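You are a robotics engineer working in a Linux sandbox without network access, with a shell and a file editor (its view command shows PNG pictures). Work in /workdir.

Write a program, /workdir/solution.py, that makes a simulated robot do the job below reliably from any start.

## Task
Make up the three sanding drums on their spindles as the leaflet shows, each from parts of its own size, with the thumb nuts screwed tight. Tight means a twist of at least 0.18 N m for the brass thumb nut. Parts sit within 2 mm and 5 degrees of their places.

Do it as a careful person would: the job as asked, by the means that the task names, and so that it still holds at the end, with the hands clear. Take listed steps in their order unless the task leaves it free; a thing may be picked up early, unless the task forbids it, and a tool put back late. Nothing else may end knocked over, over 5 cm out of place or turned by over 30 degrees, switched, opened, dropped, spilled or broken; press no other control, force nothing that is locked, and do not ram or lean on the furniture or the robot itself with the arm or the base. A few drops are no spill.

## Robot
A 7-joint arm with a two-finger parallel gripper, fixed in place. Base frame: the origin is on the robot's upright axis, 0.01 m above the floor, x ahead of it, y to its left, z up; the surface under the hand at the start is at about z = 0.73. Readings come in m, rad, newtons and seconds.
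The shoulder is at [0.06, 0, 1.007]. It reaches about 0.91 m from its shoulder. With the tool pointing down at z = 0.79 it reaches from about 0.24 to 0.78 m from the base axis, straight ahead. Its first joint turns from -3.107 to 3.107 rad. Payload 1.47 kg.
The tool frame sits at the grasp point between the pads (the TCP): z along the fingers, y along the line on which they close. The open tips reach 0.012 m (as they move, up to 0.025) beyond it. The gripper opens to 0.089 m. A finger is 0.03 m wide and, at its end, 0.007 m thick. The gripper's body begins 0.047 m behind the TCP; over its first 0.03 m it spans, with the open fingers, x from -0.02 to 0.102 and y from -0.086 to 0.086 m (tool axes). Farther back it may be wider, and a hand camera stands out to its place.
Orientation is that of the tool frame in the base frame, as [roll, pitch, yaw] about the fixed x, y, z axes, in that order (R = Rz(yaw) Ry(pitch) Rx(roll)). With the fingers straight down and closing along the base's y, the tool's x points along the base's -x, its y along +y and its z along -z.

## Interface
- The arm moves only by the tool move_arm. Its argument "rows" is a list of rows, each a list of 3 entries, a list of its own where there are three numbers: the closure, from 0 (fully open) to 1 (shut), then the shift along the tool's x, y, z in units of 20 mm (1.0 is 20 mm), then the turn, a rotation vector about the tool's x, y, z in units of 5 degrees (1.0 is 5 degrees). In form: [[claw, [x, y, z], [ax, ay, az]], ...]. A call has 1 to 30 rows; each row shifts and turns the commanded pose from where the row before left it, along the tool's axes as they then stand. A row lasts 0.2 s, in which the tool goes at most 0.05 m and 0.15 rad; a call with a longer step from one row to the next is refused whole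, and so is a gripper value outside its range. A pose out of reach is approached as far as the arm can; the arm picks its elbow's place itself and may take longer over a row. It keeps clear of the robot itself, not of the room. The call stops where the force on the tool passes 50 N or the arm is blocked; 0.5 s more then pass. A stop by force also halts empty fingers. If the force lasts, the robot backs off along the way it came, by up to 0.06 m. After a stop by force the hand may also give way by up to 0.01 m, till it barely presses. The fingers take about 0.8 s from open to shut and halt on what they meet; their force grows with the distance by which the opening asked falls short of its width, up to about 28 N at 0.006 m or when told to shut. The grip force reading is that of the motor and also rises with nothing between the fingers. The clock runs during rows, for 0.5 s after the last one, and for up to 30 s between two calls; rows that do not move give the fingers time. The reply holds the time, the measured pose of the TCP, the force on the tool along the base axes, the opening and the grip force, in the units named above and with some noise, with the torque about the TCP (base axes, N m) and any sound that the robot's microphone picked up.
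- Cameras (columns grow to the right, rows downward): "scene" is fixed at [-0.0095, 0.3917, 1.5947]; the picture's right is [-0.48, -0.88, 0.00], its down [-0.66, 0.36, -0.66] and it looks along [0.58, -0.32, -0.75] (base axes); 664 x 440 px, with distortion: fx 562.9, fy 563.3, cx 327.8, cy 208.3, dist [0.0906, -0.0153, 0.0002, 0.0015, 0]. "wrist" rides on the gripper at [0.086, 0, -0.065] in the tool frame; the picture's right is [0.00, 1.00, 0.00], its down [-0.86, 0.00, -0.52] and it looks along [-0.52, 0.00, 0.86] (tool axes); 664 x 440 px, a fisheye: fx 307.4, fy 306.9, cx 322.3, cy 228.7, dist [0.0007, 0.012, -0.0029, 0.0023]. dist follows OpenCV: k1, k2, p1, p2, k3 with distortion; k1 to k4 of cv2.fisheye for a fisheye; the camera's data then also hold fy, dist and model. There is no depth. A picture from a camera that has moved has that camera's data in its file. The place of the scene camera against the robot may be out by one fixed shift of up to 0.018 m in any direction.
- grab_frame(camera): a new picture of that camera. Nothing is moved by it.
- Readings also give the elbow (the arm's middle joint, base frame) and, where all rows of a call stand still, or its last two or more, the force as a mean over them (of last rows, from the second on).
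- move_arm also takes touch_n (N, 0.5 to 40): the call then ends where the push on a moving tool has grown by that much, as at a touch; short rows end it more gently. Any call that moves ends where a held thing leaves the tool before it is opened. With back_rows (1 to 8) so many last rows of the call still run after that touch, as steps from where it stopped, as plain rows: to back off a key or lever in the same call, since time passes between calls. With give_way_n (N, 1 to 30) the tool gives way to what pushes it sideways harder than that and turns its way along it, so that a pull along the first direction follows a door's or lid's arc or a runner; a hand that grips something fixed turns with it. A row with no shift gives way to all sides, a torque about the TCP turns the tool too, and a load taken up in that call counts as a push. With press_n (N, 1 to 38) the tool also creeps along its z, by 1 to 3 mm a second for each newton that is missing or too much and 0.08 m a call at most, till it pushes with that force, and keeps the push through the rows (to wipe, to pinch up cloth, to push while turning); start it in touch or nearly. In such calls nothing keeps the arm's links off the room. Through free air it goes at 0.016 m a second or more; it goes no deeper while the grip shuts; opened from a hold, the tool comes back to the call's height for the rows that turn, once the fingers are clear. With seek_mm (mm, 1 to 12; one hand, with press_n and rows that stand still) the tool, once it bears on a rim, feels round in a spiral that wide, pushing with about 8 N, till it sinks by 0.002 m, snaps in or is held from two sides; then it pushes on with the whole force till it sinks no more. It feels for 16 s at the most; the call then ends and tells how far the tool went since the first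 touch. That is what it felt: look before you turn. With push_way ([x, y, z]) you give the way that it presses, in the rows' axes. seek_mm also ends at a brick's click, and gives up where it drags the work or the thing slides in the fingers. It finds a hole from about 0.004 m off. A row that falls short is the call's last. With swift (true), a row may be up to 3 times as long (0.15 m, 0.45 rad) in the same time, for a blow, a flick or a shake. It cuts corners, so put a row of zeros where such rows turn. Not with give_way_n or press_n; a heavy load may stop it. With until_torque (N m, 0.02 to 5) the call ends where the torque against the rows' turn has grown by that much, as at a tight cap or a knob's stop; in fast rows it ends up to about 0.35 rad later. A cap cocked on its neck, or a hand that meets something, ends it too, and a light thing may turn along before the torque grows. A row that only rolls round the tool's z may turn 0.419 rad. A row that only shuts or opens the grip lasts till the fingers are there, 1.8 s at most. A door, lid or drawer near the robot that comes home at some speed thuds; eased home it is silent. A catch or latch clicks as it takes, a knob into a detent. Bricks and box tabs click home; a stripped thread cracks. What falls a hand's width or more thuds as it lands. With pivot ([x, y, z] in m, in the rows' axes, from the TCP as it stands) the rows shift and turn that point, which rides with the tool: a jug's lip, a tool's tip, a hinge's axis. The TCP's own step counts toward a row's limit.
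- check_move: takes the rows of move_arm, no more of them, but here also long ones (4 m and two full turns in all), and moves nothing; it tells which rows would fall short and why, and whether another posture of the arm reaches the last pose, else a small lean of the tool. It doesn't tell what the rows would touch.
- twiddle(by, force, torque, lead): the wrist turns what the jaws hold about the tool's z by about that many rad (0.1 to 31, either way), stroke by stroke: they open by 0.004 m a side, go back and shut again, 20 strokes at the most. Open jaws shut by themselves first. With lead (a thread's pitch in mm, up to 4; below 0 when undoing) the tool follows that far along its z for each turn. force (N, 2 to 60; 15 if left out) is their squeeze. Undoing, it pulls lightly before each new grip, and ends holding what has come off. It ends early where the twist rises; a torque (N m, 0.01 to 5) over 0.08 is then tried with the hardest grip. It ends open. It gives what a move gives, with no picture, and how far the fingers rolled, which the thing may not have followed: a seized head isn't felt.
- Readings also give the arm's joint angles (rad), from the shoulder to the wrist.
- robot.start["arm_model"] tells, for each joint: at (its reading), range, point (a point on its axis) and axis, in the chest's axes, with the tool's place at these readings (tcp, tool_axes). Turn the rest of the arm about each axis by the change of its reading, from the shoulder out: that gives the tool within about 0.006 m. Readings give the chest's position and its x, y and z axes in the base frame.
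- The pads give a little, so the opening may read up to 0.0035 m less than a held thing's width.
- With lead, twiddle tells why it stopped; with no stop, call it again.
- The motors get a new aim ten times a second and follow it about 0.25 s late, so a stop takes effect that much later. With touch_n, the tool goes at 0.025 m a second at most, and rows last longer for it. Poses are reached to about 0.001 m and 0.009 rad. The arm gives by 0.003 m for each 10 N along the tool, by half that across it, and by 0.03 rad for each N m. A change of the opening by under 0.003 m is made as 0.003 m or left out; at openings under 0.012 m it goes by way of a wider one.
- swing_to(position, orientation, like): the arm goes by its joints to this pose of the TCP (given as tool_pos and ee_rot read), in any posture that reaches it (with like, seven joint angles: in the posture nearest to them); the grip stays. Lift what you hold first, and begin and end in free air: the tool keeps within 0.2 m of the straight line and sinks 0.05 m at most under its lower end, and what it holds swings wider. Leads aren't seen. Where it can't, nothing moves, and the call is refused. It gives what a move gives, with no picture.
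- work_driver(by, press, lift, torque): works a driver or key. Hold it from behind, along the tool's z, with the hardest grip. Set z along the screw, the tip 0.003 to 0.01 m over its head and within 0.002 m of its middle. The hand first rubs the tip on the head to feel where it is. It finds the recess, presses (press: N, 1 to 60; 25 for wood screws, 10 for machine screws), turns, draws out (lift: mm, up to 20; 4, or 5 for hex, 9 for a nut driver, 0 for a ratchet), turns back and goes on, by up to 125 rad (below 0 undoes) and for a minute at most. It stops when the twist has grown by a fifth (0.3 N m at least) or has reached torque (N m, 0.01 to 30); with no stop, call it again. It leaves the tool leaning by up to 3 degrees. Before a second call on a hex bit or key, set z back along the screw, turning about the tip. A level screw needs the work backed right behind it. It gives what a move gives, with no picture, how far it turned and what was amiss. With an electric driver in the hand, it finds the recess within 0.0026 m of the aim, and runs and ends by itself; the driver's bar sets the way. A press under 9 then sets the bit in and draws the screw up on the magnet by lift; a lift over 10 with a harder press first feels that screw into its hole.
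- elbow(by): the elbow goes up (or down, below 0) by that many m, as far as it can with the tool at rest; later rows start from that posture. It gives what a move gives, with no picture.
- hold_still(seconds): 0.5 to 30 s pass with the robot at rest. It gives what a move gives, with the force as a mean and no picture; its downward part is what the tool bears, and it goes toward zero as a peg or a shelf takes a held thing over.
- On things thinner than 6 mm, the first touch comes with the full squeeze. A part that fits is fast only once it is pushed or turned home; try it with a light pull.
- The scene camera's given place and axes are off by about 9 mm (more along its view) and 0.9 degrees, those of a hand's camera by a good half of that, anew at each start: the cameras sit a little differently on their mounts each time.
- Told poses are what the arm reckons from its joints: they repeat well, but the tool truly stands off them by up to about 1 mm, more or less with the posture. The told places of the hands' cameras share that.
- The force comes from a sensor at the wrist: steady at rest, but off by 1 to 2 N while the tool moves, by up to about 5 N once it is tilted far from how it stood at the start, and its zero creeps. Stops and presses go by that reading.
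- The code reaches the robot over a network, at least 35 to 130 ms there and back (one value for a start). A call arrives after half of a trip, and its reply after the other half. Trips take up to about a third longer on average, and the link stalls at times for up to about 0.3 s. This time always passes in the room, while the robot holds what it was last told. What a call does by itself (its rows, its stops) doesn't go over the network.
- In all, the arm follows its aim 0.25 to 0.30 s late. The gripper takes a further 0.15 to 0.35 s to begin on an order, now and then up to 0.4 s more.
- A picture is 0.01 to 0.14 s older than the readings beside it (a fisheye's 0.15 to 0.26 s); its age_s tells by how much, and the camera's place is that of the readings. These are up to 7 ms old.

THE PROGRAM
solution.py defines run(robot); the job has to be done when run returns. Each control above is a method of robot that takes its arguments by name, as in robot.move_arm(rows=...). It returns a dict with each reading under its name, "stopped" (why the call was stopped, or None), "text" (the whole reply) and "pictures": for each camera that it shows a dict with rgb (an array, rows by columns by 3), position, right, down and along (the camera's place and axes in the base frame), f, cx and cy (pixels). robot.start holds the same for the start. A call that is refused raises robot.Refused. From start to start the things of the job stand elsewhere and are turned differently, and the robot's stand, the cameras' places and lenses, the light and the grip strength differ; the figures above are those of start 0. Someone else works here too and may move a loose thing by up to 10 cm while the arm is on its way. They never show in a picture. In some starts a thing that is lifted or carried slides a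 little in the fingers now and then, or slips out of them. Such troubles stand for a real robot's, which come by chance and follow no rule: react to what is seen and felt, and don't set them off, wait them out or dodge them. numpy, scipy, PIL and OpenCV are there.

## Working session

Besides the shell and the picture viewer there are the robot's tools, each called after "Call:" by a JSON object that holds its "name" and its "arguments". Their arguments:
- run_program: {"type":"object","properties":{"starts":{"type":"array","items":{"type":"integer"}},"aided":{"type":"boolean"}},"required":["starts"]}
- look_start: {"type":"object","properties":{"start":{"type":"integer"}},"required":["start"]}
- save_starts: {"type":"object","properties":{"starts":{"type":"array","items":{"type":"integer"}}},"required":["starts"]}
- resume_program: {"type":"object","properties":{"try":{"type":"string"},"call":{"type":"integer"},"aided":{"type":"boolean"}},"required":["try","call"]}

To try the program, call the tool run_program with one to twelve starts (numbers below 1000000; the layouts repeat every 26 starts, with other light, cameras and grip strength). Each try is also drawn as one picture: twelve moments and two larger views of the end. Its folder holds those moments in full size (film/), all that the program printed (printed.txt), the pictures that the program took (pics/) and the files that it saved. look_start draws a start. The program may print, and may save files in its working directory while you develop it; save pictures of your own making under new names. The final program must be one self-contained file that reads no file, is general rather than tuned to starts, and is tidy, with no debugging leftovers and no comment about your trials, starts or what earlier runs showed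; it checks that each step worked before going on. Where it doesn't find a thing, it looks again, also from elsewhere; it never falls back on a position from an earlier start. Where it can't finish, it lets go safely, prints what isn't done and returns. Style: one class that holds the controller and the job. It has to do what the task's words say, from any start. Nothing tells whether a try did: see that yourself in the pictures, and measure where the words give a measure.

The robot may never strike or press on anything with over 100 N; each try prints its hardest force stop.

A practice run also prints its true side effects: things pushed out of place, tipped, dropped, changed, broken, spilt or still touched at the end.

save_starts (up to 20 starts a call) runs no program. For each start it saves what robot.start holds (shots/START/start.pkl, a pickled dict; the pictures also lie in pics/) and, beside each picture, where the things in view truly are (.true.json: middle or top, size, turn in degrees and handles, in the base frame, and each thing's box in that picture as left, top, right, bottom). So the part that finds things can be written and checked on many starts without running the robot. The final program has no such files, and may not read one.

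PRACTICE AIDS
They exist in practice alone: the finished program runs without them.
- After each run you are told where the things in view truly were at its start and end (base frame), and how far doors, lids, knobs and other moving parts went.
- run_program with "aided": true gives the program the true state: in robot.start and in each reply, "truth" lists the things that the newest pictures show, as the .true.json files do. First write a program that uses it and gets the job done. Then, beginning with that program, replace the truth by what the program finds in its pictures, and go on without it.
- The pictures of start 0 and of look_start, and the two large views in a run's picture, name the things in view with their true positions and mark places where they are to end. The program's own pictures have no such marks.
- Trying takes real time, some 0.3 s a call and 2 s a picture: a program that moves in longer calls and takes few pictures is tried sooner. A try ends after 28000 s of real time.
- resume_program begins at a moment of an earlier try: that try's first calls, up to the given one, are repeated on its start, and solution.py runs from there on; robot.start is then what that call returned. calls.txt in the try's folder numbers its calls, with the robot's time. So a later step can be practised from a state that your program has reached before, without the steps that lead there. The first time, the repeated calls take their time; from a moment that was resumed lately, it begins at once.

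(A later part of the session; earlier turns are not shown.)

```bash
cd /workdir && cat src/e_parts.py src/f_scene.py
```

```text
def facing(eye, centres, axes, r):
    """Frames of cylinders turned to the eye: the axis, the side that faces it, the third
    direction, and half the angle of the wall that is in sight."""
    to_eye = eye - centres
    axes = axes * np.where((to_eye * axes).sum(-1, keepdims=True) < 0, -1, 1)
    aside = to_eye - (to_eye * axes).sum(-1, keepdims=True) * axes
    half = np.arccos(np.minimum(r / (np.linalg.norm(aside, axis=-1) + 1e-9), 1))
    return axes, unit(aside), np.cross(axes, unit(aside)), half


def stuff_of(kind, axis):
    """What a part looks like: steel that lies aslant takes on the colours around it."""
    return "mirror" if kind.stuff == "steel" and axis[2] < 0.98 else kind.stuff


def colour_score(view, kind, centres, axes):
    """For many poses of a part: how well it fills a patch of its colour, and how much that counts."""
    a, u, v, half = (q[:, None] for q in facing(view.p, centres, axes, kind.r))
    centres, stuff = centres[:, None], stuff_of(kind, axes[0])
    sight = unit(view.p - centres)
    pad = 0.001 + 2 * np.linalg.norm(view.p - centres, axis=2, keepdims=True) / view.focal[0]

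    def spokes(angles):
        return np.cos(angles)[..., None] * u + np.sin(angles)[..., None] * v

    def mean_at(points, weights):
        uv = project(view, points)
        seen = weights * sample(view.clear, uv, cv2.INTER_NEAREST)
        total = seen.sum(1) + 1e-12
        return (seen * sample(likeness(view, stuff), uv)).sum(1) / total, total

    fan = spokes(half * np.linspace(-0.7, 0.7, 5))
    round_about = spokes((np.arange(12)[None] + 0.5) * np.pi / 6)
    steep = np.abs((sight * a).sum(2))
    wall = 2 * kind.r * kind.h * np.sqrt(1 - np.minimum(steep, 1) ** 2) * np.sin(half)
    face = np.pi * kind.r ** 2 * steep
    points = [centres + kind.r * fan + z * kind.h * a for z in (-0.25, 0, 0.25)]
    weights = [np.repeat(wall / 15, 15, 1)]
    if kind.name != "sleeve":
        points.append(centres + kind.h / 2 * a + (0.65 * kind.r + 0.35 * kind.bore) * round_about)
        weights.append(np.repeat(face / 12, 12, 1))
    inside, area = mean_at(np.concatenate(points, 1), np.concatenate(weights, 1))
    near = (round_about * u).sum(2, keepdims=True) > np.cos(half)[..., None]
    rim = centres + kind.r * round_about + np.where(near, -0.5, 0.5) * kind.h * a
    outward = unit(np.cross(np.cross(a, round_about), sight))
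    around = [rim + pad * outward] + [centres + s * (kind.r + pad) * v + z * kind.h * a
                                      for s in (-1, 1) for z in (-0.2, 0.2)]
    outside, _ = mean_at(np.concatenate(around, 1), 1.0)
    score = inside - outside
    if stuff == "mirror":
        score = inside * sum(share * ring_score(view, centres + kind.h / 2 * a + r * round_about)
                             for share, r in ((0.7, kind.r), (0.3, kind.bore)))
    shown = wall if kind.name == "sleeve" else wall + face
    return score, ramp(area / (shown[:, 0] + 1e-9), 0.3, 0.7) * ramp(shown / (wall + face), 0.1, 0.3)[:, 0]


def joint_score(views, kind, centres, axes):
    """The colour score over several pictures; near ones count most."""
    total = count = 0
    for view in views:
        score, weight = colour_score(view, kind, centres, axes)
        weight = weight * unit(view.p - centres)[:, 2] ** (4 if len(views) > 1 else 0)
        total, count = total + score * weight, count + weight
    return total / (count + 0.05)


def part_contour(eye, kind, centre, axis):
    """The edges of a part that an eye sees, and the colour that rises across those of a sleeve's buff rim."""
    a, u, v, half = facing(eye, centre, axis, kind.r)
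    top, foot = (centre + s * (kind.h / 2 - kind.bevel) * a for s in (1, -1))
    near, far = np.linspace(-half, half, 24), np.linspace(half, 2 * np.pi - half, 32)
    wall = kind.h * np.linalg.norm(np.cross(unit(eye - centre), a)) / np.linalg.norm(eye - centre)
    thin = kind.name == "washer"
    edges, rim, rising = [], [], []
    if kind.name == "sleeve":
        rim.append(circle(top, u, v, kind.bore, far))
        rising += [[2.2, 0.0, -2.0]] * len(far)
    else:
        hole = np.linspace(-1.7, 1.7, 10) if thin else np.arange(16) * np.pi / 8
        mouth = top + kind.collar * a * (a @ axis < 0)
        edges += [circle(top, u, v, kind.r - 0.0004 * (kind.name == "nut"), far), circle(mouth, u, v, kind.bore, hole)]
    if kind.collar and abs(unit(eye - centre) @ axis) < 0.5:
        end = centre - (kind.h / 2 + kind.collar) * axis
        edges.append(circle(end, u, v, COLLAR_RADIUS, (far if a @ axis < 0 else near)[4:-4]))
    if half > 0:
        edges.append(circle(top if thin else foot, u, v, kind.r, near))
    if half > 0 and wall > 0.02 and not thin:
        side = [np.cos(half) * u + s * np.sin(half) * v for s in (-1, 1)]
        edges += [line(foot + kind.r * s, top + kind.r * s, s, int(1 + kind.h / 0.004)) for s in side]
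        if kind.name == "sleeve":
            rim.append(circle(top, u, v, kind.r - 0.0003, 0.8 * near) * [[1], [1], [-1]])
            rising += [[0.6, 0.6, 0.6]] * len(near)
        else:
            edges.append(circle(top, u, v, kind.r, 0.7 * near[::2]))
    contour = np.concatenate(rim + edges)
    return contour, np.array(rising + [[0.0] * 3] * (len(contour) - len(rising)))


def fit_part(views, kind, centre, axis, give, frame=np.eye(3), reaches=(4, 3, 2)):
    """Fit a part's pose to its edges; `give` is the doubt about its shift and turn in `frame`.

    Gives the centre, the axis and the share of its outline that lies on edges.
    """
    def pose(x):
        swing = frame @ x[3:]
        return centre + frame @ x[:3], turn(swing - (swing @ axis) * axis)

    def residual(x):
        origin, axes = pose(x)
        return np.concatenate([((project(view, origin + points @ axes.T) - uv) * normal).sum(1)
                               for view, points, uv, normal, _ in found])

    x = np.zeros(6)
    for reach in reaches:
        found = []
        origin, axes = pose(x)
        for view in views:
            contour, rising = part_contour((view.p - origin) @ axes, kind, np.zeros(3), axis)
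            uv, normal, seen, good = find_edges(view, placed(contour, origin, axes), reach, rising=rising)
            found.append((view, contour[good, 0], uv[good], normal[good], seen.sum()))
        x = robust_fit(residual, x, np.zeros(6), np.maximum(give, 1e-6), 0.4 * reach)
    origin, axes = pose(x)
    pixels = max(0.8, 0.0005 * views[0].focal[0] / np.linalg.norm(views[0].p - origin))
    return origin, axes @ axis, (np.abs(residual(x)) < pixels).sum() / max(sum(f[4] for f in found), 30)


def search_part(views, kind, centres, axes, count):
    """The best matches of a part among the given poses, each refined by its edges."""
    vote = count_seen = 0
    stuff, aside = ("hole", 0.0) if stuff_of(kind, axes[0]) == "mirror" else (kind.stuff, 0.7 * kind.r)
    for view in views:
        uv = project(view, centres + aside * unit((view.p - centres) * [1, 1, 0]))
        seen = sample(view.clear, uv, cv2.INTER_NEAREST)
        near = cv2.dilate(likeness(view, stuff), np.ones((5, 5), np.uint8))
        vote, count_seen = vote + seen * sample(near, uv), count_seen + seen
    centres = centres[vote > 0.3 * np.maximum(count_seen, 1)]
    if not len(centres):
        return []
    centres, axes = np.repeat(centres, len(axes), 0), np.tile(axes, (len(centres), 1))
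    scores = joint_score(views, kind, centres, axes)
    matches = []
    while len(matches) < count and scores.max() > 0.25:
        centre, axis = centres[scores.argmax()], axes[scores.argmax()]
        scores[np.linalg.norm(centres - centre, axis=1) < 1.6 * kind.r] = -1
        fine = plane_grid(centre, 0.003, 0.00075).reshape(-1, 3)
        centre = fine[joint_score(views, kind, fine, axis[None]).argmax()]
        close = [v for v in views if sample(v.clear, project(v, centre), cv2.INTER_NEAREST)] or views
        close = sorted(close, key=lambda v: np.linalg.norm(v.p - centre))[:4]
        centre, axis, edges = fit_part(close, kind, centre, axis, np.array([0.003, 0.003, 0, 0, 0, 0.2]))
        colour = joint_score(views, kind, centre[None], axis[None])[0]
        matches.append(Record(kind=kind, centre=centre, axis=axis, edges=edges, colour=colour,
                              score=edges + colour))
    return sorted(matches, key=lambda m: -m.score)


def leans(axis):
    return 0.12 < abs(axis[2]) < 0.996


def settle(views, match):
    """Refine a match in all its freedoms, for a part that may lean on something."""
    kind, give = match.kind, np.array([0.004] * 3 + [0.3] * 3)
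    centre, axis, edges = max((fit_part(views, kind, match.centre, match.axis, give, reaches=reaches)
                               for reaches in ((3, 3, 2, 2, 2), (6, 4, 3, 2))), key=lambda fit: fit[2])
    if edges < match.edges + 0.08 or not leans(axis):
        return match
    return Record(kind=kind, centre=centre, axis=-axis if axis[2] < 0 and not kind.collar else axis, edges=edges,
                  score=edges + joint_score(views, kind, centre[None], axis[None])[0])


def confirm(view, part):
    """Whether a picture shows the part close to where it should be; if so, refines its place."""
    give = np.array([0.003, 0.003, 0, 0, 0, 0.1])
    centre, axis, edges = max((fit_part([view], part.kind, part.centre, part.axis, give, reaches=reaches)
                               for reaches in ((3, 2, 2), (7, 4, 3, 2))), key=lambda fit: fit[2])
    colour = colour_score(view, part.kind, centre[None], axis[None])[0][0]
    there = edges > 0.6 or edges > 0.35 and edges + colour > 0.75
    if there:
        part.centre, part.axis = centre, axis
    return there


def pose_in_hand(view, kind, centre, axis):
    """Where a held part is in the tool frame: as given, unless the picture shows that it has slid or swung."""
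    def fit(shift, swing, give, reaches=(6, 4, 3, 2)):
        tool = view.tool_axes
        found, pointing, edges = fit_part([view], kind, view.tool_p + tool @ (centre + shift),
                                          tool @ turn([0, swing, 0]) @ axis, np.array(give), tool, reaches)
        return Record(edges=edges, centre=(found - view.tool_p) @ tool * [1, 0, 1], axis=pointing @ tool)

    best = fit(0, 0, [0.0001, 0.0005, 0.0001, 0, 0, 0], (3, 2))
    slid = [fit([0, 0, d], 0, [0.0001, 0.0005, 0.003, 0, 0, 0]) for d in np.arange(-2, 5) * 0.003]
    swung = [fit([d, 0, d], swing, [0.002, 0.0005, 0.002, 0, 0.08, 0])
             for d in np.arange(-4, 5) * 0.0016 for swing in (-0.3, -0.15, 0, 0.15, 0.3)]
    for fits in (slid, swung):
        best = max([best] + [f for f in fits if f.edges > best.edges + 0.3], key=lambda f: f.edges)
        best.edges = max(f.edges for f in fits + [best])
    return best.centre, best.axis


def seen_as(views, stuff, points):
    """How much points look like that stuff, as a mean over the pictures that show them."""
    total = count = 0
    for view in views:
        uv = project(view, points)
        weight = sample(view.clear, uv, cv2.INTER_NEAREST) * unit(view.p - points)[..., 2] ** 6
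        total, count = total + weight * sample(likeness(view, stuff), uv), count + weight
    return total / (count + 1e-4)


def best_pose(score, pose, spans):
    """Search ever finer grids of level poses (x, y, z, yaw) round `pose` for the best score."""
    for shrink, n in ((1, 11), (0.25, 7), (0.08, 7)):
        steps = np.linspace(-shrink, shrink, n)
        grid = np.stack(np.meshgrid(steps, steps, [0], steps), -1).reshape(-1, 4) * spans
        grid[:, :3] = grid[:, :3] @ turn([0, 0, pose[3]]).T
        poses = pose + grid
        axes = Rotation.from_rotvec(poses[:, 3:] * UP).as_matrix()
        scores = score(lambda local: poses[:, None, :3] + local @ axes.transpose(0, 2, 1))
        pose = poses[scores.argmax()]
    return pose


def find_leaflet(views, guess):
    """The pose of the middle of the leaflet's lower edge, from the outline of its white face."""
    x = np.eye(3)[0]
    outline = np.concatenate([line(-LEAFLET_HALF * x, LEAFLET_HALF * x, -LEAFLET_SLOPE, 16)] + [
        line(s * LEAFLET_HALF, s * LEAFLET_HALF + 0.12 * LEAFLET_SLOPE, s, 6) for s in (x, -x)])
    inside, outside = (np.concatenate([outline[:, 0] + s * d * outline[:, 2] for d in (0.003, 0.012)])
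                       for s in (-1, 1))
    return best_pose(lambda at: (seen_as(views, "paper", at(inside)) - seen_as(views, "paper", at(outside))).mean(1),
                     guess, np.array([0.08, 0.07, 0, 0.25]))


def find_rail(views, guess):
    """The pose of the wooden rail on which the washers lie."""
    outline = rectangle(RAIL_FOOT * UP, *np.eye(3)[:2], *RAIL_HALF, 16, 5)
    inside, outside = (np.concatenate([outline[:, 0] + s * d * outline[:, 2] for d in (0.0015, 0.005)])
                       for s in (-1, 1))
    return best_pose(lambda at: -(seen_as(views, "table", at(inside)) + seen_as(views, "wood", at(outside))).mean(1),
                     guess, np.array([0.04, 0.02, 0, 0.12]))


def spread(low, high, step):
    return np.linspace(low, high, int(np.ceil((high - low) / step)) + 1)


def block_points(pose, xs, ys, zs):
    origin, axes = board_frame(pose)
    return origin + np.stack(np.meshgrid(xs, ys, zs), -1).reshape(-1, 3) @ axes.T


def cylinder_points(centre, axis, r, h):
    u = unit(np.cross(axis, np.eye(3)[np.abs(axis).argmin()]))
    angles = spread(0, 2 * np.pi, 0.004 / r)
    return np.concatenate([circle(centre + z * axis, u, np.cross(axis, u), r, angles)[:, 0]
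                           for z in spread(-h / 2, h / 2, 0.012)])


def part_points(part):
    return cylinder_points(part.centre, part.axis, part.kind.r, part.kind.h)


def leaflet_points(pose):
    """Points on the leaflet's face and on the side edges of the prop behind it."""
    origin, axes = board_frame(pose)
    top = LEAFLET_LENGTH * LEAFLET_SLOPE
    face = [t * top + [x, 0, 0] for t in np.linspace(0, 1, 31) for x in spread(-LEAFLET_HALF, LEAFLET_HALF, 0.012)]
    prop = [t * top + [s * LEAFLET_HALF, w * (1 - t) * LEAFLET_DEPTH, 0]
            for t in np.linspace(0, 1, 21) for w in np.linspace(0, 1, 15) for s in (-1, 1)]
    return origin + np.array(face + prop) @ axes.T


def board_points(pose):
    origin, axes = board_frame(pose)
    xs, ys = (spread(-half, half, 0.006) for half in BOARD_HALF)
    spindles = [cylinder_points(origin + x * axes[:, 0] + SPINDLE_HEIGHT / 2 * UP, UP, SPINDLE_RADIUS, SPINDLE_HEIGHT)
                for x in SPINDLE_X]
    return np.concatenate([block_points(pose, xs, ys + BOARD_MIDDLE, [0.0])] + spindles)


def rail_points(pose):
    xs = spread(-RAIL_HALF[0], RAIL_HALF[0], 0.004)
    return np.concatenate([block_points(pose, xs, spread(-half, half, 0.005), [z])
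                           for half, z in ((RAIL_HALF[1], RAIL_FOOT), (RIDGE_HALF, RAIL_HEIGHT))])


def level_gap(points, others):
    """For each point, how far the nearest of the others is in plan view."""
    return cKDTree(others[:, :2]).query(points[..., :2])[0]


def distinct(points, gap):
    """Those of the points that are not within `gap` of an earlier one."""
    return [p for k, p in enumerate(points) if all(np.linalg.norm(p - q) > gap for q in points[:k])]


def apart(points, thing):
    """Which points lie beyond the patch of table that a thing hides or shades."""
    return level_gap(points, thing) > 0.018 + 0.6 * min(np.ptp(thing[:, 2]), 0.05)


def clutter_points(views, board, known):
    """Points for whatever is neither bare table nor known; big things at the back count as tall."""
    step = 0.006
    origin, axes = board_frame(board)
    local = plane_grid(-BOARD_HEIGHT * UP, 0.66, step)[:, 50:-45]
    grid = origin + local @ axes.T
    strange = np.all([seen_as(views, "table", grid) < 0.6] + [apart(grid, thing) for thing in known], 0)
    filled = ndimage.binary_closing(np.pad(strange, 4, "edge"), iterations=3)
    depth = step * ndimage.distance_transform_edt(filled)[4:-4, 4:-4]
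    grid[..., 2] += 0.018 + np.clip(2 * depth - 0.024, 0, 0.2) * (local[..., 1] > 0.1)
    return grid[strange & (depth < 0.12)]


def wrist_point(p, axes):
    """Where the forearm ends when the arm reaches for this tool pose."""
    flange = p - 0.247 * axes[:, 2]
    back = SHOULDER - flange
    return flange + 0.076 * unit(back - (back @ axes[:, 2]) * axes[:, 2])


def stretch(p, axes):
    return np.linalg.norm(wrist_point(p, axes) - SHOULDER)


def in_reach(p, axes):
    return 0.22 < stretch(p, axes) < 0.638 and radius(wrist_point(p, axes)) > 0.17


def above(p, axes, z):
    """The place at height z over p, drawn in as far as the arm's reach needs."""
    for r in radius(p) - np.arange(0, 0.1, 0.003):
        if stretch(polar(bearing(p), r, z), axes) < 0.638:
            break
    return polar(bearing(p), r, z)


def clearance(points, p, axes, opening):
    """The least gap between points and the hand or forearm; the body counts as 4 mm bigger."""
    local = (points - p) @ axes
    local = local[(np.abs(local[:, :2]).max(1) < 0.13) & (local[:, 2] < 0.045)]
    boxes = hand_boxes(opening)
    beyond = np.abs(local[:, None] - boxes.mean(2)) - np.ptp(boxes, axis=2) / 2
    gaps = np.linalg.norm(np.maximum(beyond, 0), axis=2) + np.minimum(beyond.max(2), 0)
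    gaps[:, 10:] -= 0.004
    wrist = wrist_point(p, axes)
    forearm = wrist + np.outer([0, 0.06, 0.12], unit(SHOULDER - wrist))
    return min(gaps.min(initial=0.02), np.linalg.norm(points[:, None] - forearm, axis=2).min(initial=1) - 0.06)


def way_down(points, p, axes, opening, z, least):
    """The clearance of the hand on its way down from height z; gives up once it is below `least`."""
    top, gap = above(p, axes, z), 1.0
    inward = [polar(bearing(top), radius(top) - back, z) for back in (0.04, 0.08, 0.12) if radius(top) - back > 0.6]
    for place in [p + t * (top - p) for t in (0, 0.25, 0.5, 0.75, 1)] + inward:
        gap = min(gap, clearance(points, place, axes, opening))
        if gap < least:
            break
    return gap


def lowest_tip(axes, opening):
    """From the TCP to the lowest point of the finger tips."""
    return axes @ [-0.015 * np.sign(axes[2, 0].round(2)), 0, tip_reach(opening)]


def grasp_place(part, axes, width, floor):
    """The TCP that has the part's middle just inside the pads, with the tips off the floor."""
    kind, corner = part.kind, lowest_tip(axes, width)
    inside = 0.0058 if kind.name == "washer" else 0.0035 + kind.collar / 4
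    drop = corner - (tip_reach(width) - inside) * axes[:, 2]
    room = max(part.centre[2] - floor - min(0.0016, kind.h / 6), 0)
    return part.centre + drop * min(1, room / -drop[2]) - corner


def grasp_choices(part, yaw):
    """Groups of (side, tilt, lean, width), the handiest first; tilting on by `lean` stands the part up."""
    kind, slant = part.kind, np.arccos(np.clip(part.axis[2], -1, 1))
    tilts = np.radians([0, 15, -15, 25, -28, 35, 43, 50, 57])
    heading = np.arctan2(part.axis[1], part.axis[0])
    round_about = yaw + np.radians(range(-90, 270, 10))
    if np.sin(slant) < 0.06:
        ways = [(side, np.pi / 2 * (slant > 1)) for side in round_about]
    else:
        ways = [(heading, slant), (heading + np.pi, -slant)] + [(heading + np.pi, np.pi - slant)] * (not kind.collar)
    for tilt in tilts:
        yield [(side, tilt, lean, 2 * kind.r) for side, lean in ways if lean and -0.5 < tilt + lean < 1.12]
    for tilt in tilts:
        yield [(side, tilt, 0.0, 2 * kind.r) for side, _ in ways]
        if abs(part.axis[2]) < 0.25:
            yield [(heading + side, tilt, 0.0, kind.h + kind.collar) for side in (-np.pi / 2, np.pi / 2)]


def plan_grasp(part, points, floor, z, yaw, failed=()):
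    """The handiest grasp that keeps clear of the points, else the one with the most room.

    The hand comes down from the height z. An attitude that has failed counts as one with hardly any room.
    """
    points = points[(points[:, 2] > floor + 0.001) & (np.linalg.norm(points - part.centre, axis=1) < 0.45)]
    tall = np.ptp(part_points(part)[:, 2]) > 0.02
    shifts = [(0.008, 0, 0), (0.004, 0, 0)] + [(0.004, 0, 0.008)] * bool(part.kind.h * abs(part.axis[2]) > 0.03)
    shifts += [(0.004, way * aside, 0) for aside in (0.0025, 0.005, 0.0075, 0.01) for way in (1, -1)]
    best = None
    for choices in grasp_choices(part, yaw):
        for margin, aside, higher in shifts:
            for side, tilt, lean, width in choices:
                axes, swivel = attitude(side, tilt), abs(wrap(side - bearing(part.centre)))
                middle = grasp_place(part, axes, width, floor)
                p = middle + turn([0, 0, side]) @ [aside, 0, higher]
                if swivel > 2.7 or not (in_reach(middle, axes) and in_reach(p, axes)) or aside and tilt and not tall:
                    continue
                least = best.merit + 0.001 * swivel if best else -1
                gap = 0.0005 if any(np.trace(axes.T @ tried) > 2.85 for tried in failed) else 1.0
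                if gap > least:
                    gap = min(gap, way_down(points, p, axes, width + 2 * margin, z, least))
                if gap > least:
                    gap = min(gap, clearance(points, p, axes, width) + 0.002)
                if gap > least:
                    best = Record(p=p, axes=axes, width=width, opening=width + 2 * margin, tilt=tilt, lean=lean,
                                  gap=gap, merit=gap - 0.001 * swivel,
                                  square=not (tilt or aside) and part.axis[2] > 0.998)
            if best and best.gap > 0.003:
                return best
    return best


def middle_height(kind, axis):
    """How high a part's middle is over its lowest point."""
    aslant = np.hypot(axis[0], axis[1])
    return max(kind.r * aslant + kind.h / 2 * abs(axis[2]),
               COLLAR_RADIUS * aslant + (kind.h / 2 + kind.collar) * axis[2])


def at_rest(kind, spot, axis):
    """How a part comes to rest on a spot if it is let go there with its axis pointing so."""
    if abs(axis[2]) < 0.7:
        axis = unit(axis * [1, 1, 0])
    else:
        axis = -UP if axis[2] < 0 and kind.collar else UP
    return Record(kind=kind, centre=spot + middle_height(kind, axis) * UP, axis=axis)


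def postures(kind):
    """Groups of axes, each of one slant, with which a fallen part may stand, lie or lean."""
    groups = [UP[None]] + [-UP[None]] * (kind.collar > 0)
    for slant in np.radians([90] * (kind.name != "washer") + [25, 45, 65] + [120, 150] * (kind.collar > 0)):
        headings = np.radians(range(0, 180 if slant > 1.5 and not kind.collar else 360, 15))
        groups.append(np.array([turn([0, 0, heading]) @ turn([0, slant, 0]) @ UP for heading in headings]))
    return groups


def arc(start, end, step):
    """Poses from one to another that swing round the shoulder and keep the wrist in its range."""
    a, b = (np.array([bearing(p), radius(p), p[2], wrap(np.arctan2(axes[0, 1], -axes[1, 1]) - bearing(p)),
                      np.arctan2(axes[2, 0], -axes[2, 2])]) for p, axes in (start, end))
    d = b - a
    length = np.linalg.norm([d[0] * max(a[1], b[1]), d[1], d[2]])
    n = int(max(length / step, np.hypot(d[0] + d[3], d[4]) / 0.085)) + 1
    return [(polar(*q[:3]), attitude(q[0] + q[3], q[4]))
            for q in a + d * (0.5 - 0.5 * np.cos(np.pi * np.arange(1, n + 1) / n))[:, None]]
```

```bash
cd /workdir && cat dev/spy.py dev/drops.py dev/lib.py dev/brief.sh dev/t_search.py dev/mkresume.py dev/ed.py
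```

```text
# ---- development only ----
import pickle, time, sys
np.set_printoptions(precision=4,suppress=True,linewidth=220)
LOG=[]; EVENTS=[]; TW=[]
def _nm(k): return k.size[0].upper()+k.name
def _mm(v): return np.round(np.asarray(v)*1000,1)
def note(*a):
    s=' '.join(str(x) for x in a); EVENTS.append(s); print('!!',s)
def true_of(truth,kind,near):
    T=[t for t in truth or [] if (kind.name if kind.name!='drum' else 'rubber') in t['name'] and (kind.name=='nut' or kind.size in t['name'])]
    if not T: return None
    t=dict(min(T,key=lambda t:np.linalg.norm(t['centre']-near))); t['centre']=t['centre']+UP*kind.collar/2*np.cos(np.radians(t['tilt'])); return t
class Tap:
    def __init__(s,r): s.r=r; s.n=0; s.truth=None; s.start=r.start; s.Refused=r.Refused; s.tw=0
    def __getattr__(s,name):
        f=getattr(s.r,name)
        def g(**k):
            s.n+=1; o=f(**k)
            if name=='grab_frame': s.truth=o.get('truth')
            elif name!='check_move': s.last=o
            if name=='twiddle': s.tw+=1; print('   twiddle',s.n,k['torque'],o['fingers rolled'],o['strokes'],o['stopped'],o['joint angles'])
            elif o.get('stopped'):
                touch='changed by as much' in o['stopped']
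                print('   stop',s.n,name,'touch' if touch else o['stopped'],o['tool_pos'],o['force'],o['opening'])
                if not touch: EVENTS.append(f"{s.n} {o['stopped'][15:50]}")
            for l in o['text'].split('\n'):
                if l.startswith(('sound','heard','seek','felt')): note(s.n,l)
            return o
        return g
_plan=plan_grasp; _cal=calibrate; _confirm=confirm; _pih=pose_in_hand
def calibrate(v,p):
    o=_cal(v,p); print('calibrate',o)
    if o[2]<0.65: note('calibration',o[2])
    return o
def plan_grasp(part,*a):
    t=time.process_time(); g=_plan(part,*a)
    if sys._getframe(1).f_code.co_name!='plan': return g
    if g: print(' plan',_nm(part.kind),part.centre,part.axis,'r %.3f side %.0f tilt %.0f lean %.0f gap %.1f width %.0f margin %.0f square %s stretch %.3f cpu %.1f'%(radius(part.centre),np.degrees(wrap(np.arctan2(g.axes[0,1],-g.axes[1,1])-bearing(part.centre))),np.degrees(g.tilt),np.degrees(g.lean),g.gap*1000,g.width*1000,(g.opening-g.width)*500,g.square,stretch(g.p,g.axes),time.process_time()-t))
    if not g or g.gap<0.003: note('tight',_nm(part.kind),g and round(g.gap*1000,1))
    return g
def confirm(view,part):
    c0,a0=part.centre.copy(),part.axis.copy(); who=sys._getframe(1).f_code.co_name
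    ok=_confirm(view,part)
    c,ax,e=fit_part([view],part.kind,part.centre,part.axis,np.array([0.003,0.003,0,0,0,0.1]),reaches=(3,2,2)); col=colour_score(view,part.kind,c[None],ax[None])
    t=true_of(view.truth,part.kind,c); view.asks.append((who,part.kind,c0,a0,ok))
    print('  confirm',who,_nm(part.kind),'view',view.index,'call',view.call,ok,'edges %.2f colour %.2f'%(e,col[0][0]),'shift',_mm(c-c0)[:2],'err',t and _mm(c-t['centre']))
    if not ok: note('unconfirmed',who,_nm(part.kind),'v',view.index,'e %.2f c %.2f'%(e,col[0][0]),t and round(np.linalg.norm(c-t['centre'])*1000))
    return ok
def pose_in_hand(view,kind,c,a):
    c1,a1=_pih(view,kind,c,a)
    if np.linalg.norm(c1-c)>0.0008 or abs(a1[0]-a[0])>0.01: note('slide seen',_nm(kind),_mm(c1-c),'%.0f deg'%np.degrees(a1[0]),'v',view.index)
    return c1,a1
class Spy(DrumJob):
    def look(s):
        v=DrumJob.look(s); v.index=len(LOG); v.call=s.robot.n; v.truth=s.robot.truth; v.tag=sys._getframe(1).f_code.co_name; v.asks=[]
        v.held=None
        if s.held:
            h=s.held; v.held=(h.part.kind,h.centre.copy(),h.axis.copy()); c=v.tool_p+v.tool_axes@h.centre; t=true_of(v.truth,h.part.kind,c)
            if t:
                d=(t['centre']-c)@v.tool_axes; print('  in hand: true-believed',_mm(d),t['tilt'],'view',v.index)
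                if np.linalg.norm(d)>0.002 or 1<t['tilt']<179: note('slipped',_nm(h.part.kind),_mm(d),t['tilt'],'v',v.index)
        d={k:x for k,x in vars(v).items() if k not in('tone','light','maps','clear','rgb')}; d['png']=cv2.imencode('.png',v.rgb)[1]
        d['state']=pickle.dumps((s.loose,s.fitted))
        LOG.append(d); return v
    def map_bench(s):
        o=DrumJob.map_bench(s)
        for m in s.loose:
            print(_nm(m.kind),m.centre,'%.2f %.2f'%(getattr(m,'edges',0),m.score))
            if m.score<1.15: note('weak',_nm(m.kind),round(m.score,2))
        s.first=[Record(**vars(m)) for m in s.loose]; return o
    def travel(s,p,axes,*a):
        o=DrumJob.travel(s,p,axes,*a); ang=np.degrees(Rotation.from_matrix(axes.T@s.axes).magnitude())
        if o and (np.linalg.norm(s.p-p)>0.005 or ang>2): note('off target',s.robot.n,_mm(s.p-p),round(ang,1),s.joints)
        return o
    def search(s,part,*a):
        c0=part.centre.copy(); n=len(LOG); call=s.robot.n; t0=time.process_time()
        o=DrumJob.search(s,part,*a); t=true_of(sum([d['truth'] or [] for d in LOG[-4:]],[]),part.kind,part.centre)
        note('search',_nm(part.kind),o,'call',call,'v',n,'+',len(LOG)-n,'moved',round(np.linalg.norm((part.centre-c0)[:2])*1000),'at',np.round(_mm(s.from_board(part.centre))),'tilt %.0f score %.2f'%(np.degrees(np.arccos(np.clip(part.axis[2],-1,1))),part.score),'err',t and (round(float(np.linalg.norm(part.centre-t['centre']))*1000,1),t['tilt']),'cpu %.0f'%(time.process_time()-t0)); return o
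    def thread_on(s,kind):
        o=DrumJob.thread_on(s,kind); print('  thread_on',_nm(kind),o,'call',s.robot.n,_mm(s.p+s.axes@s.held.centre-s.seat_of(kind)),s.robot.last['gripper_force'])
        if not o: note('not threaded',_nm(kind),s.robot.n)
        return o
    def try_twist(s,k):
        n=s.robot.n; o=DrumJob.try_twist(s,k); print('  twist',o,'call',s.robot.n); TW.append('%.2f/%d'%(o,s.robot.n-n-5)); return o
    def feel_board(s):
        z=s.board[2]; DrumJob.feel_board(s); TW.append('dz %.1f'%((s.board[2]-z)*1000)); print('felt',s.board[2]-z)
    def pick(s,part,g):
        o=DrumJob.pick(s,part,g); print('  pick',_nm(part.kind),o,'call',s.robot.n,s.joints,s.opening)
        if not o: note('pick failed',_nm(part.kind),s.robot.n)
        return o
    def set_down(s,tilt,*a):
        t0=time.process_time(); part=s.held.part; DrumJob.set_down(s,tilt,*a); print('  set down',_nm(part.kind),'call',s.robot.n,np.degrees(tilt).round(),s.from_board(part.centre),part.axis,s.joints,'cpu %.1f'%(time.process_time()-t0))
JOB=Spy
def run(robot):
    j=JOB(Tap(robot))
    try: j.run()
    finally:
        pickle.dump(({k:v for k,v in vars(j).items() if k!='robot'},LOG),open('log.pkl','wb'))
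        print('.'*2000); print('\n'.join(e for e in dict.fromkeys(EVENTS) if not e.startswith(('DROP','search','not thr','pick fail','slipped')) and 'left the tool' not in e and 'thud' not in e)[-700:]); print('fitted',len(j.fitted),'twists',*TW,'cpu %.0f'%time.process_time())

class Dropper(Spy):
    """test harness: lets go of things at random moments"""
    RATE=0.45; MOST=2; IN_RISE=0.5
    def __init__(s,robot):
        Spy.__init__(s,robot); s.rng=np.random.default_rng(int(np.abs(np.asarray(robot.start['joint angles'])).sum()*1000)+SEED); s.fuse=None; s.count={}
    def rise(s):
        if s.held and sys._getframe(1).f_code.co_name=='pick':
            k=_nm(s.held.part.kind); s.fuse=None
            if s.rng.random()<s.RATE and s.count.get(k,0)<s.MOST:
                s.count[k]=s.count.get(k,0)+1
                s.fuse=('rise',s.rng.uniform(0.2,1)) if s.rng.random()<s.IN_RISE else ('travel',min(s.rng.uniform(0.05,1.1),1))
        return Spy.rise(s)
    def follow(s,poses,**o):
        if not s.held or s.fuse is None or sys._getframe(2).f_code.co_name!=s.fuse[0] or len(poses)<3: return Spy.follow(s,poses,**o)
        f=max(int(s.fuse[1]*len(poses))-1,0); kick=np.r_[s.rng.normal(0,0.008,2),0]*(s.fuse[0]=='rise')
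        rows,p,axes=[],s.p,s.axes
        for i,(q,a) in enumerate((poses+poses[-1:]*3)[:f+3]):
            q=q+kick*max(i-f+1,0)
            rows.append([s.claw if i<f else s.claw-0.2,(axes.T@(q-p)/0.02).tolist(),(Rotation.from_matrix(axes.T@a).as_rotvec(degrees=True)/5).tolist()]); p,axes=q,a
        rows+=[[s.claw-0.2]+STILL]*2; s.fuse=None
        for part in (rows[:-20],rows[-20:],[[s.claw-0.2]+STILL]*2,[[s.claw]+STILL]*2):
            if part: s.read(s.robot.r.move_arm(rows=part)); s.robot.n+=1
        note('DROP',_nm(s.held.part.kind),s.robot.n,np.round(_mm(s.from_board(s.p))))
        return False
JOB=Dropper; SEED=0
import sys,pickle,glob,json,os
sys.path.insert(0,'/workdir/dev')
from mont import mont
for f in sorted(glob.glob('/workdir/src/*.py')): exec(compile(open(f).read(),f,'exec'))
np.set_printoptions(precision=4,suppress=True,linewidth=200)
def load_log(path,mount=np.zeros(6),margin=25):
    L=pickle.load(open(path,'rb')); V=[]
    for t,o,r in L:
        v=make_view(o['pictures']['wrist'],np.array(r['tool_pos']),Rotation.from_euler('xyz',r['ee_rot']).as_matrix(),r['opening'],mount,margin); v.tag=t; v.truth=o.get('truth',[]); V.append(v)
    return V
def truth_of(st):
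    T={}
    for c in ('scene','wrist'):
        for t in json.load(open(f'/workdir/shots/{st%26}/pics/000_{c}.true.json'))['things']: T[(t['name'],tuple(t['centre']))]=t
    return list(T.values())
def show(v,contours=(),scale=2,gain=150,mask=False):
    im=cv2.resize(np.clip(v.tone[:,:,::-1]*gain,0,255).astype(np.uint8),None,fx=scale,fy=scale,interpolation=cv2.INTER_CUBIC)
    if mask:
        cs,_=cv2.findContours(cv2.resize(v.clear,None,fx=scale,fy=scale,interpolation=0),cv2.RETR_LIST,1); cv2.drawContours(im,cs,-1,(255,0,255),1)
    for c in contours:
        for u in (project(v,c[:,0])+0.5)*scale-0.5:
            if np.abs(u).max()<1e4: cv2.circle(im,tuple(np.round(u).astype(int)),1,(0,0,255),-1)
    return im
def revive(d):
    v=Record(**d); b=v.rgb.astype(np.float32)/table_colour(v.rgb)
    v.tone=cv2.GaussianBlur(b,(0,0),0.7); v.light=cv2.GaussianBlur(b**2.2,(0,0),0.7); v.maps={}; mask_hand(v,1); return v
class Run:
    def __init__(s,name):
        s.name=name; st,s.log=pickle.load(open(glob.glob(f'/workdir/runs/{name}/log.pkl')[0],'rb')); s.job=DrumJob.__new__(DrumJob); vars(s.job).update(st)
    def __getitem__(s,i):
        if isinstance(i,slice): return [s[k] for k in range(len(s.log))[i]]
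        d=dict(s.log[i]); d['rgb']=cv2.imdecode(d.pop('png'),1); return revive(d)
def kind_of(k):
    if isinstance(k,str): return [x for x in STEPS if x.size[0].upper()+x.name==k][0]
    return [x for x in STEPS if x.size==k.size and x.name==k.name][0]
def nm(k): return k.size[0].upper()+k.name
def crop(v,k,c,a=UP,size=400,half=None,gain=170,mask=True,more=()):
    sc=3; im=show(v,[part_contour(v.p,k,c,a)[0]]+list(more),sc,gain,mask); u=(project(v,c)+0.5)*sc
    s=int(sc*307*(half or max(k.r,k.h/2)*2)/np.linalg.norm(v.p-c))
    return cv2.resize(cv2.getRectSubPix(im,(2*s,2*s),tuple(map(float,u))),(size,size),interpolation=cv2.INTER_AREA)
#!/bin/bash
# short story of a try
for d in "$@"; do echo "== $d"; sed '/^\.\.\.\./,$d' $d/printed.txt | grep -E "^!! (DROP|search|pick failed|unconf|slipped|slide|off)|^ plan|set down|Stopped|thread_on \w+ True" | uniq -w 95 | sed -E 's/^!! //; s/ \[[^]]*\] \[[^]]*\] r / r /; s/ width.*square/ sq/; s/ stretch.*//; s/(set down \w+) call [0-9]+ (\S+).*/\1 \2/; s/ cpu.*//; s/(thread_on \w+) True.*/\1/; s/ +/ /g; s/\. / /g; s/True call/c/'; done
exec(open('dev/lib.py').read())
import re,time
def true_of(truth,kind,near):
    T=[t for t in truth or [] if (kind.name if kind.name!='drum' else 'rubber') in t['name'] and (kind.name=='nut' or kind.size in t['name'])]
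    if not T: return None
    t=dict(min(T,key=lambda t:np.linalg.norm(t['centre']-near))); t['centre']=t['centre']+UP*kind.collar/2*np.cos(np.radians(t['tilt'])); return t
only=os.environ.get('ONLY','')
for pat in sys.argv[1:]:
  for d in sorted(glob.glob('runs/'+pat)):
    R=Run(d[5:]); j=R.job
    for l in open(d+'/printed.txt'):
        m=re.match(r'!! search (\w+) (\w+) call (\d+) v (\d+) \+ (\d+)',l)
        if not m or only not in m[1]: continue
        k=kind_of(m[1]); i=int(m[4]); V=R[i:i+4]
        j.loose,j.fitted=pickle.loads(V[0].state)
        for p in j.loose+j.fitted: p.kind=kind_of(p.kind)
        part=[p for p in j.loose if p.kind is k][0]
        t0=time.process_time()
        M=j.candidates(V,k,j.resting_places(k,part.centre,0.2),postures(k)); S=sorted([settle(V,m) for m in M[:6]],key=lambda m:-j.trust(m))
        t=true_of(sum([v.truth or [] for v in V],[]),k,S[0].centre if S else part.centre)
        f=lambda m:'%.2f t%.0f e%s'%(j.trust(m),np.degrees(np.arccos(np.clip(m.axis[2],-1,1))),t and round(np.linalg.norm(m.centre-t['centre'])*1000,1))
        far=[m for m in M if S and np.linalg.norm(m.centre-S[0].centre)>0.04]
        print(d[5:],m[1],i,'true tilt',t and t['tilt'],'|',*[f(m)+';' for m in S[:2]],'| next',far and f(far[0]),'n',len(M),'cpu %.0f'%(time.process_time()-t0),flush=True)
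"""usage: mkresume.py RUN NFITTED LAST [python lines]  -> writes solution.py, prints the call to resume from"""
exec(open('dev/lib.py').read())
import base64,zlib
R=Run(sys.argv[1]); n=int(sys.argv[2])
i=[i for i,d in enumerate(R.log) if len(pickle.loads(d['state'])[1])==n and d['tag']=='fetch'][0]
st={k:v for k,v in vars(R.job).items() if k in('mount','lens','board','table','cruise','fixtures','clutter')}
st['loose'],st['fitted']=pickle.loads(R.log[i]['state'])
st['fixtures'][1]=rail_points(np.append(R.job.on_board(0,0.1,-BOARD_HEIGHT),R.job.board[3]))
code=''.join(open(f).read() for f in sorted(glob.glob('src/*.py'))+['dev/spy.py','dev/drops.py'])
code+=f'''
import base64,zlib
class Resumer(JOB):
    def map_bench(s):
        vars(s).update(pickle.loads(zlib.decompress(base64.b64decode({base64.b64encode(zlib.compress(pickle.dumps(st)))!r}))))
        for p in s.loose+s.fitted: p.kind=[k for k in STEPS if _nm(k)==_nm(p.kind)][0]
        s.claw=1-s.opening/FULL_OPENING; s.robot.n={R.log[i-1]['call']}
    def fit(s,part):
        if len(s.fitted)<{sys.argv[3]}: DrumJob.fit(s,part)
JOB=Resumer
'''+'\n'.join(sys.argv[4:])+'\n'
open('solution.py','w').write(code); print('resume at',R.log[i-1]['call'])
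def sub(f,a,b):
    f='/workdir/src/'+f; s=open(f).read(); assert s.count(a)==1,(f,a,s.count(a)); open(f,'w').write(s.replace(a,b))
def between(f,a,b,new):
    f='/workdir/src/'+f; s=open(f).read(); assert s.count(a)==1,(f,a,s.count(a)); i=s.index(a); j=s.index(b,i+1) if b else len(s); open(f,'w').write(s[:i]+new+s[j:])
```

```bash
cd /workdir && cat src/*.py > solution.py && dev/brief.sh runs/027_start54 | tail -50; dev/brief.sh runs/027_start56 | tail -12; ls runs/027_start54
```

```text
 plan Mwasher r 0.691 side 30 tilt 15 lean 0 gap 0.5 sq False
 plan Mwasher r 0.691 side -0 tilt 15 lean 0 gap 3.7 sq False
 plan Snut r 0.715 side -132 tilt -15 lean 0 gap 3.4 sq False
search Snut c 985 v 197 + 4 moved 3 at [ 78 152 -18.] tilt 21 score 1.92 err (5.7, 0)
 plan Mwasher r 0.691 side 10 tilt 25 lean 0 gap 0.5 sq False
 plan Mwasher r 0.691 side -0 tilt 15 lean 0 gap 3.7 sq False
 plan Snut r 0.715 side 85 tilt 15 lean 21 gap 0.6 sq False
search Snut c 1006 v 202 + 4 moved 3 at [ 76 154 -12.] tilt 0 score 1.60 err (1.5, 0)
 plan Mwasher r 0.691 side 30 tilt 15 lean 0 gap 0.5 sq False
 plan Mwasher r 0.691 side -0 tilt 15 lean 0 gap 3.7 sq False
 plan Snut r 0.715 side 58 tilt 25 lean 0 gap 4.1 sq False
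search Snut c 1027 v 207 + 4 moved 0 at [ 76 154 -12.] tilt 0 score 1.60 err (1.6, 0)
 plan Mwasher r 0.691 side 30 tilt 15 lean 0 gap 0.5 sq False
 plan Mwasher r 0.691 side -0 tilt 15 lean 0 gap 3.7 sq False
 plan Snut r 0.715 side 68 tilt 50 lean 0 gap 3.4 sq False
search Snut c 1048 v 212 + 4 moved 0 at [ 76 154 -12.] tilt 0 score 1.60 err (1.4, 0)
 plan Mwasher r 0.691 side 30 tilt 15 lean 0 gap 0.5 sq False
 plan Mwasher r 0.691 side -0 tilt 15 lean 0 gap 3.7 sq False
 plan Snut r 0.715 side -22 tilt 43 lean 0 gap 1.9 sq False
search Snut c 1069 v 217 + 4 moved 0 at [ 76 154 -12.] tilt 0 score 1.59 err (1.6, 0)
 plan Mwasher r 0.691 side 30 tilt 15 lean 0 gap 0.5 sq False
 plan Mwasher r 0.691 side -0 tilt 15 lean 0 gap 3.7 sq False
 plan Snut r 0.715 side -52 tilt 43 lean 0 gap 2.1 sq False
search Snut c 1090 v 222 + 4 moved 0 at [ 76 154 -12.] tilt 0 score 1.62 err (1.5, 0)
 plan Mwasher r 0.691 side 30 tilt 15 lean 0 gap 0.5 sq False
 plan Mwasher r 0.691 side -0 tilt 15 lean 0 gap 3.7 sq False
 plan Snut r 0.715 side -82 tilt 15 lean 0 gap 2.4 sq False
search Snut c 1111 v 227 + 4 moved 2 at [ 77 152 -16.] tilt 17 score 1.92 err (3.8, 0)
 plan Mwasher r 0.691 side 20 tilt 25 lean 0 gap 0.5 sq False
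 plan Mwasher r 0.691 side -0 tilt 15 lean 0 gap 3.7 sq False
 plan Snut r 0.714 side 60 tilt 15 lean 17 gap 0.5 sq False
search Snut c 1132 v 232 + 4 moved 0 at [ 77 152 -16.] tilt 10 score 1.98 err (4.5, 0)
 plan Mwasher r 0.691 side 20 tilt 25 lean 0 gap 0.5 sq False
 plan Mwasher r 0.691 side -0 tilt 15 lean 0 gap 3.7 sq False
 plan Snut r 0.714 side 57 tilt 15 lean 10 gap 0.5 sq False
search Snut c 1153 v 237 + 4 moved 0 at [ 76 152 -16.] tilt 13 score 1.96 err (4.5, 0)
 plan Mwasher r 0.691 side 20 tilt 25 lean 0 gap 0.5 sq False
 plan Mwasher r 0.691 side -0 tilt 15 lean 0 gap 3.7 sq False
 plan Snut r 0.714 side 42 tilt 15 lean 13 gap 0.5 sq False
search Snut c 1174 v 242 + 4 moved 0 at [ 76 152 -17.] tilt 11 score 1.98 err (5.4, 0)
 plan Mwasher r 0.691 side 20 tilt 25 lean 0 gap 0.5 sq False
 plan Mwasher r 0.691 side -0 tilt 15 lean 0 gap 3.7 sq False
 plan Snut r 0.714 side 23 tilt 35 lean 11 gap 8.9 sq False
search Snut c 1195 v 247 + 4 moved 0 at [ 76 152 -16.] tilt 18 score 1.92 err (4.4, 0)
 plan Mwasher r 0.691 side 30 tilt 15 lean 0 gap 0.5 sq False
 plan Mwasher r 0.691 side -0 tilt 15 lean 0 gap 3.7 sq False
 plan Snut r 0.713 side 18 tilt 15 lean 18 gap 0.5 sq False
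search Snut c 1216 v 252 + 4 moved 133 at [194 91 -20.] tilt 18 score 1.87 err (9.4, 0)
 plan Mwasher r 0.691 side -0 tilt 15 lean 0 gap 3.7 sq False
Stopped: the medium washer could not be fitted Not done: medium washer, large washer, small nut, medium nut, large nut.
search Mnut c 802 v 138 + 4 moved 129 at [256 114 -17.] tilt 180 score 1.73 err (0.9, 180)
 plan Mnut r 0.701 side -92 tilt -28 lean 90 gap 20.0 sq False
 set down Mnut 62.0
 plan Mnut r 0.675 side 86 tilt -28 lean 90 gap 5.8 sq False
 set down Mnut 62.0
 plan Mnut r 0.670 side -4 tilt 0 lean 0 gap 20.0 sq True
 thread_on Mnut
 plan Lnut r 0.780 side -4 tilt 25 lean 0 gap 20.0 sq False
DROP Lnut 961 [234 143 137.]
 set down Lnut 25.0
search Lnut False call 962 v 157 + 67 moved 0 at [236 149 -12.] tilt 0 score 0.00 err (182.2, 0)
Stopped: the large nut was not found Not done: large nut.
calls.txt
film
film.png
log.pkl
pics
printed.txt
solution.py
```

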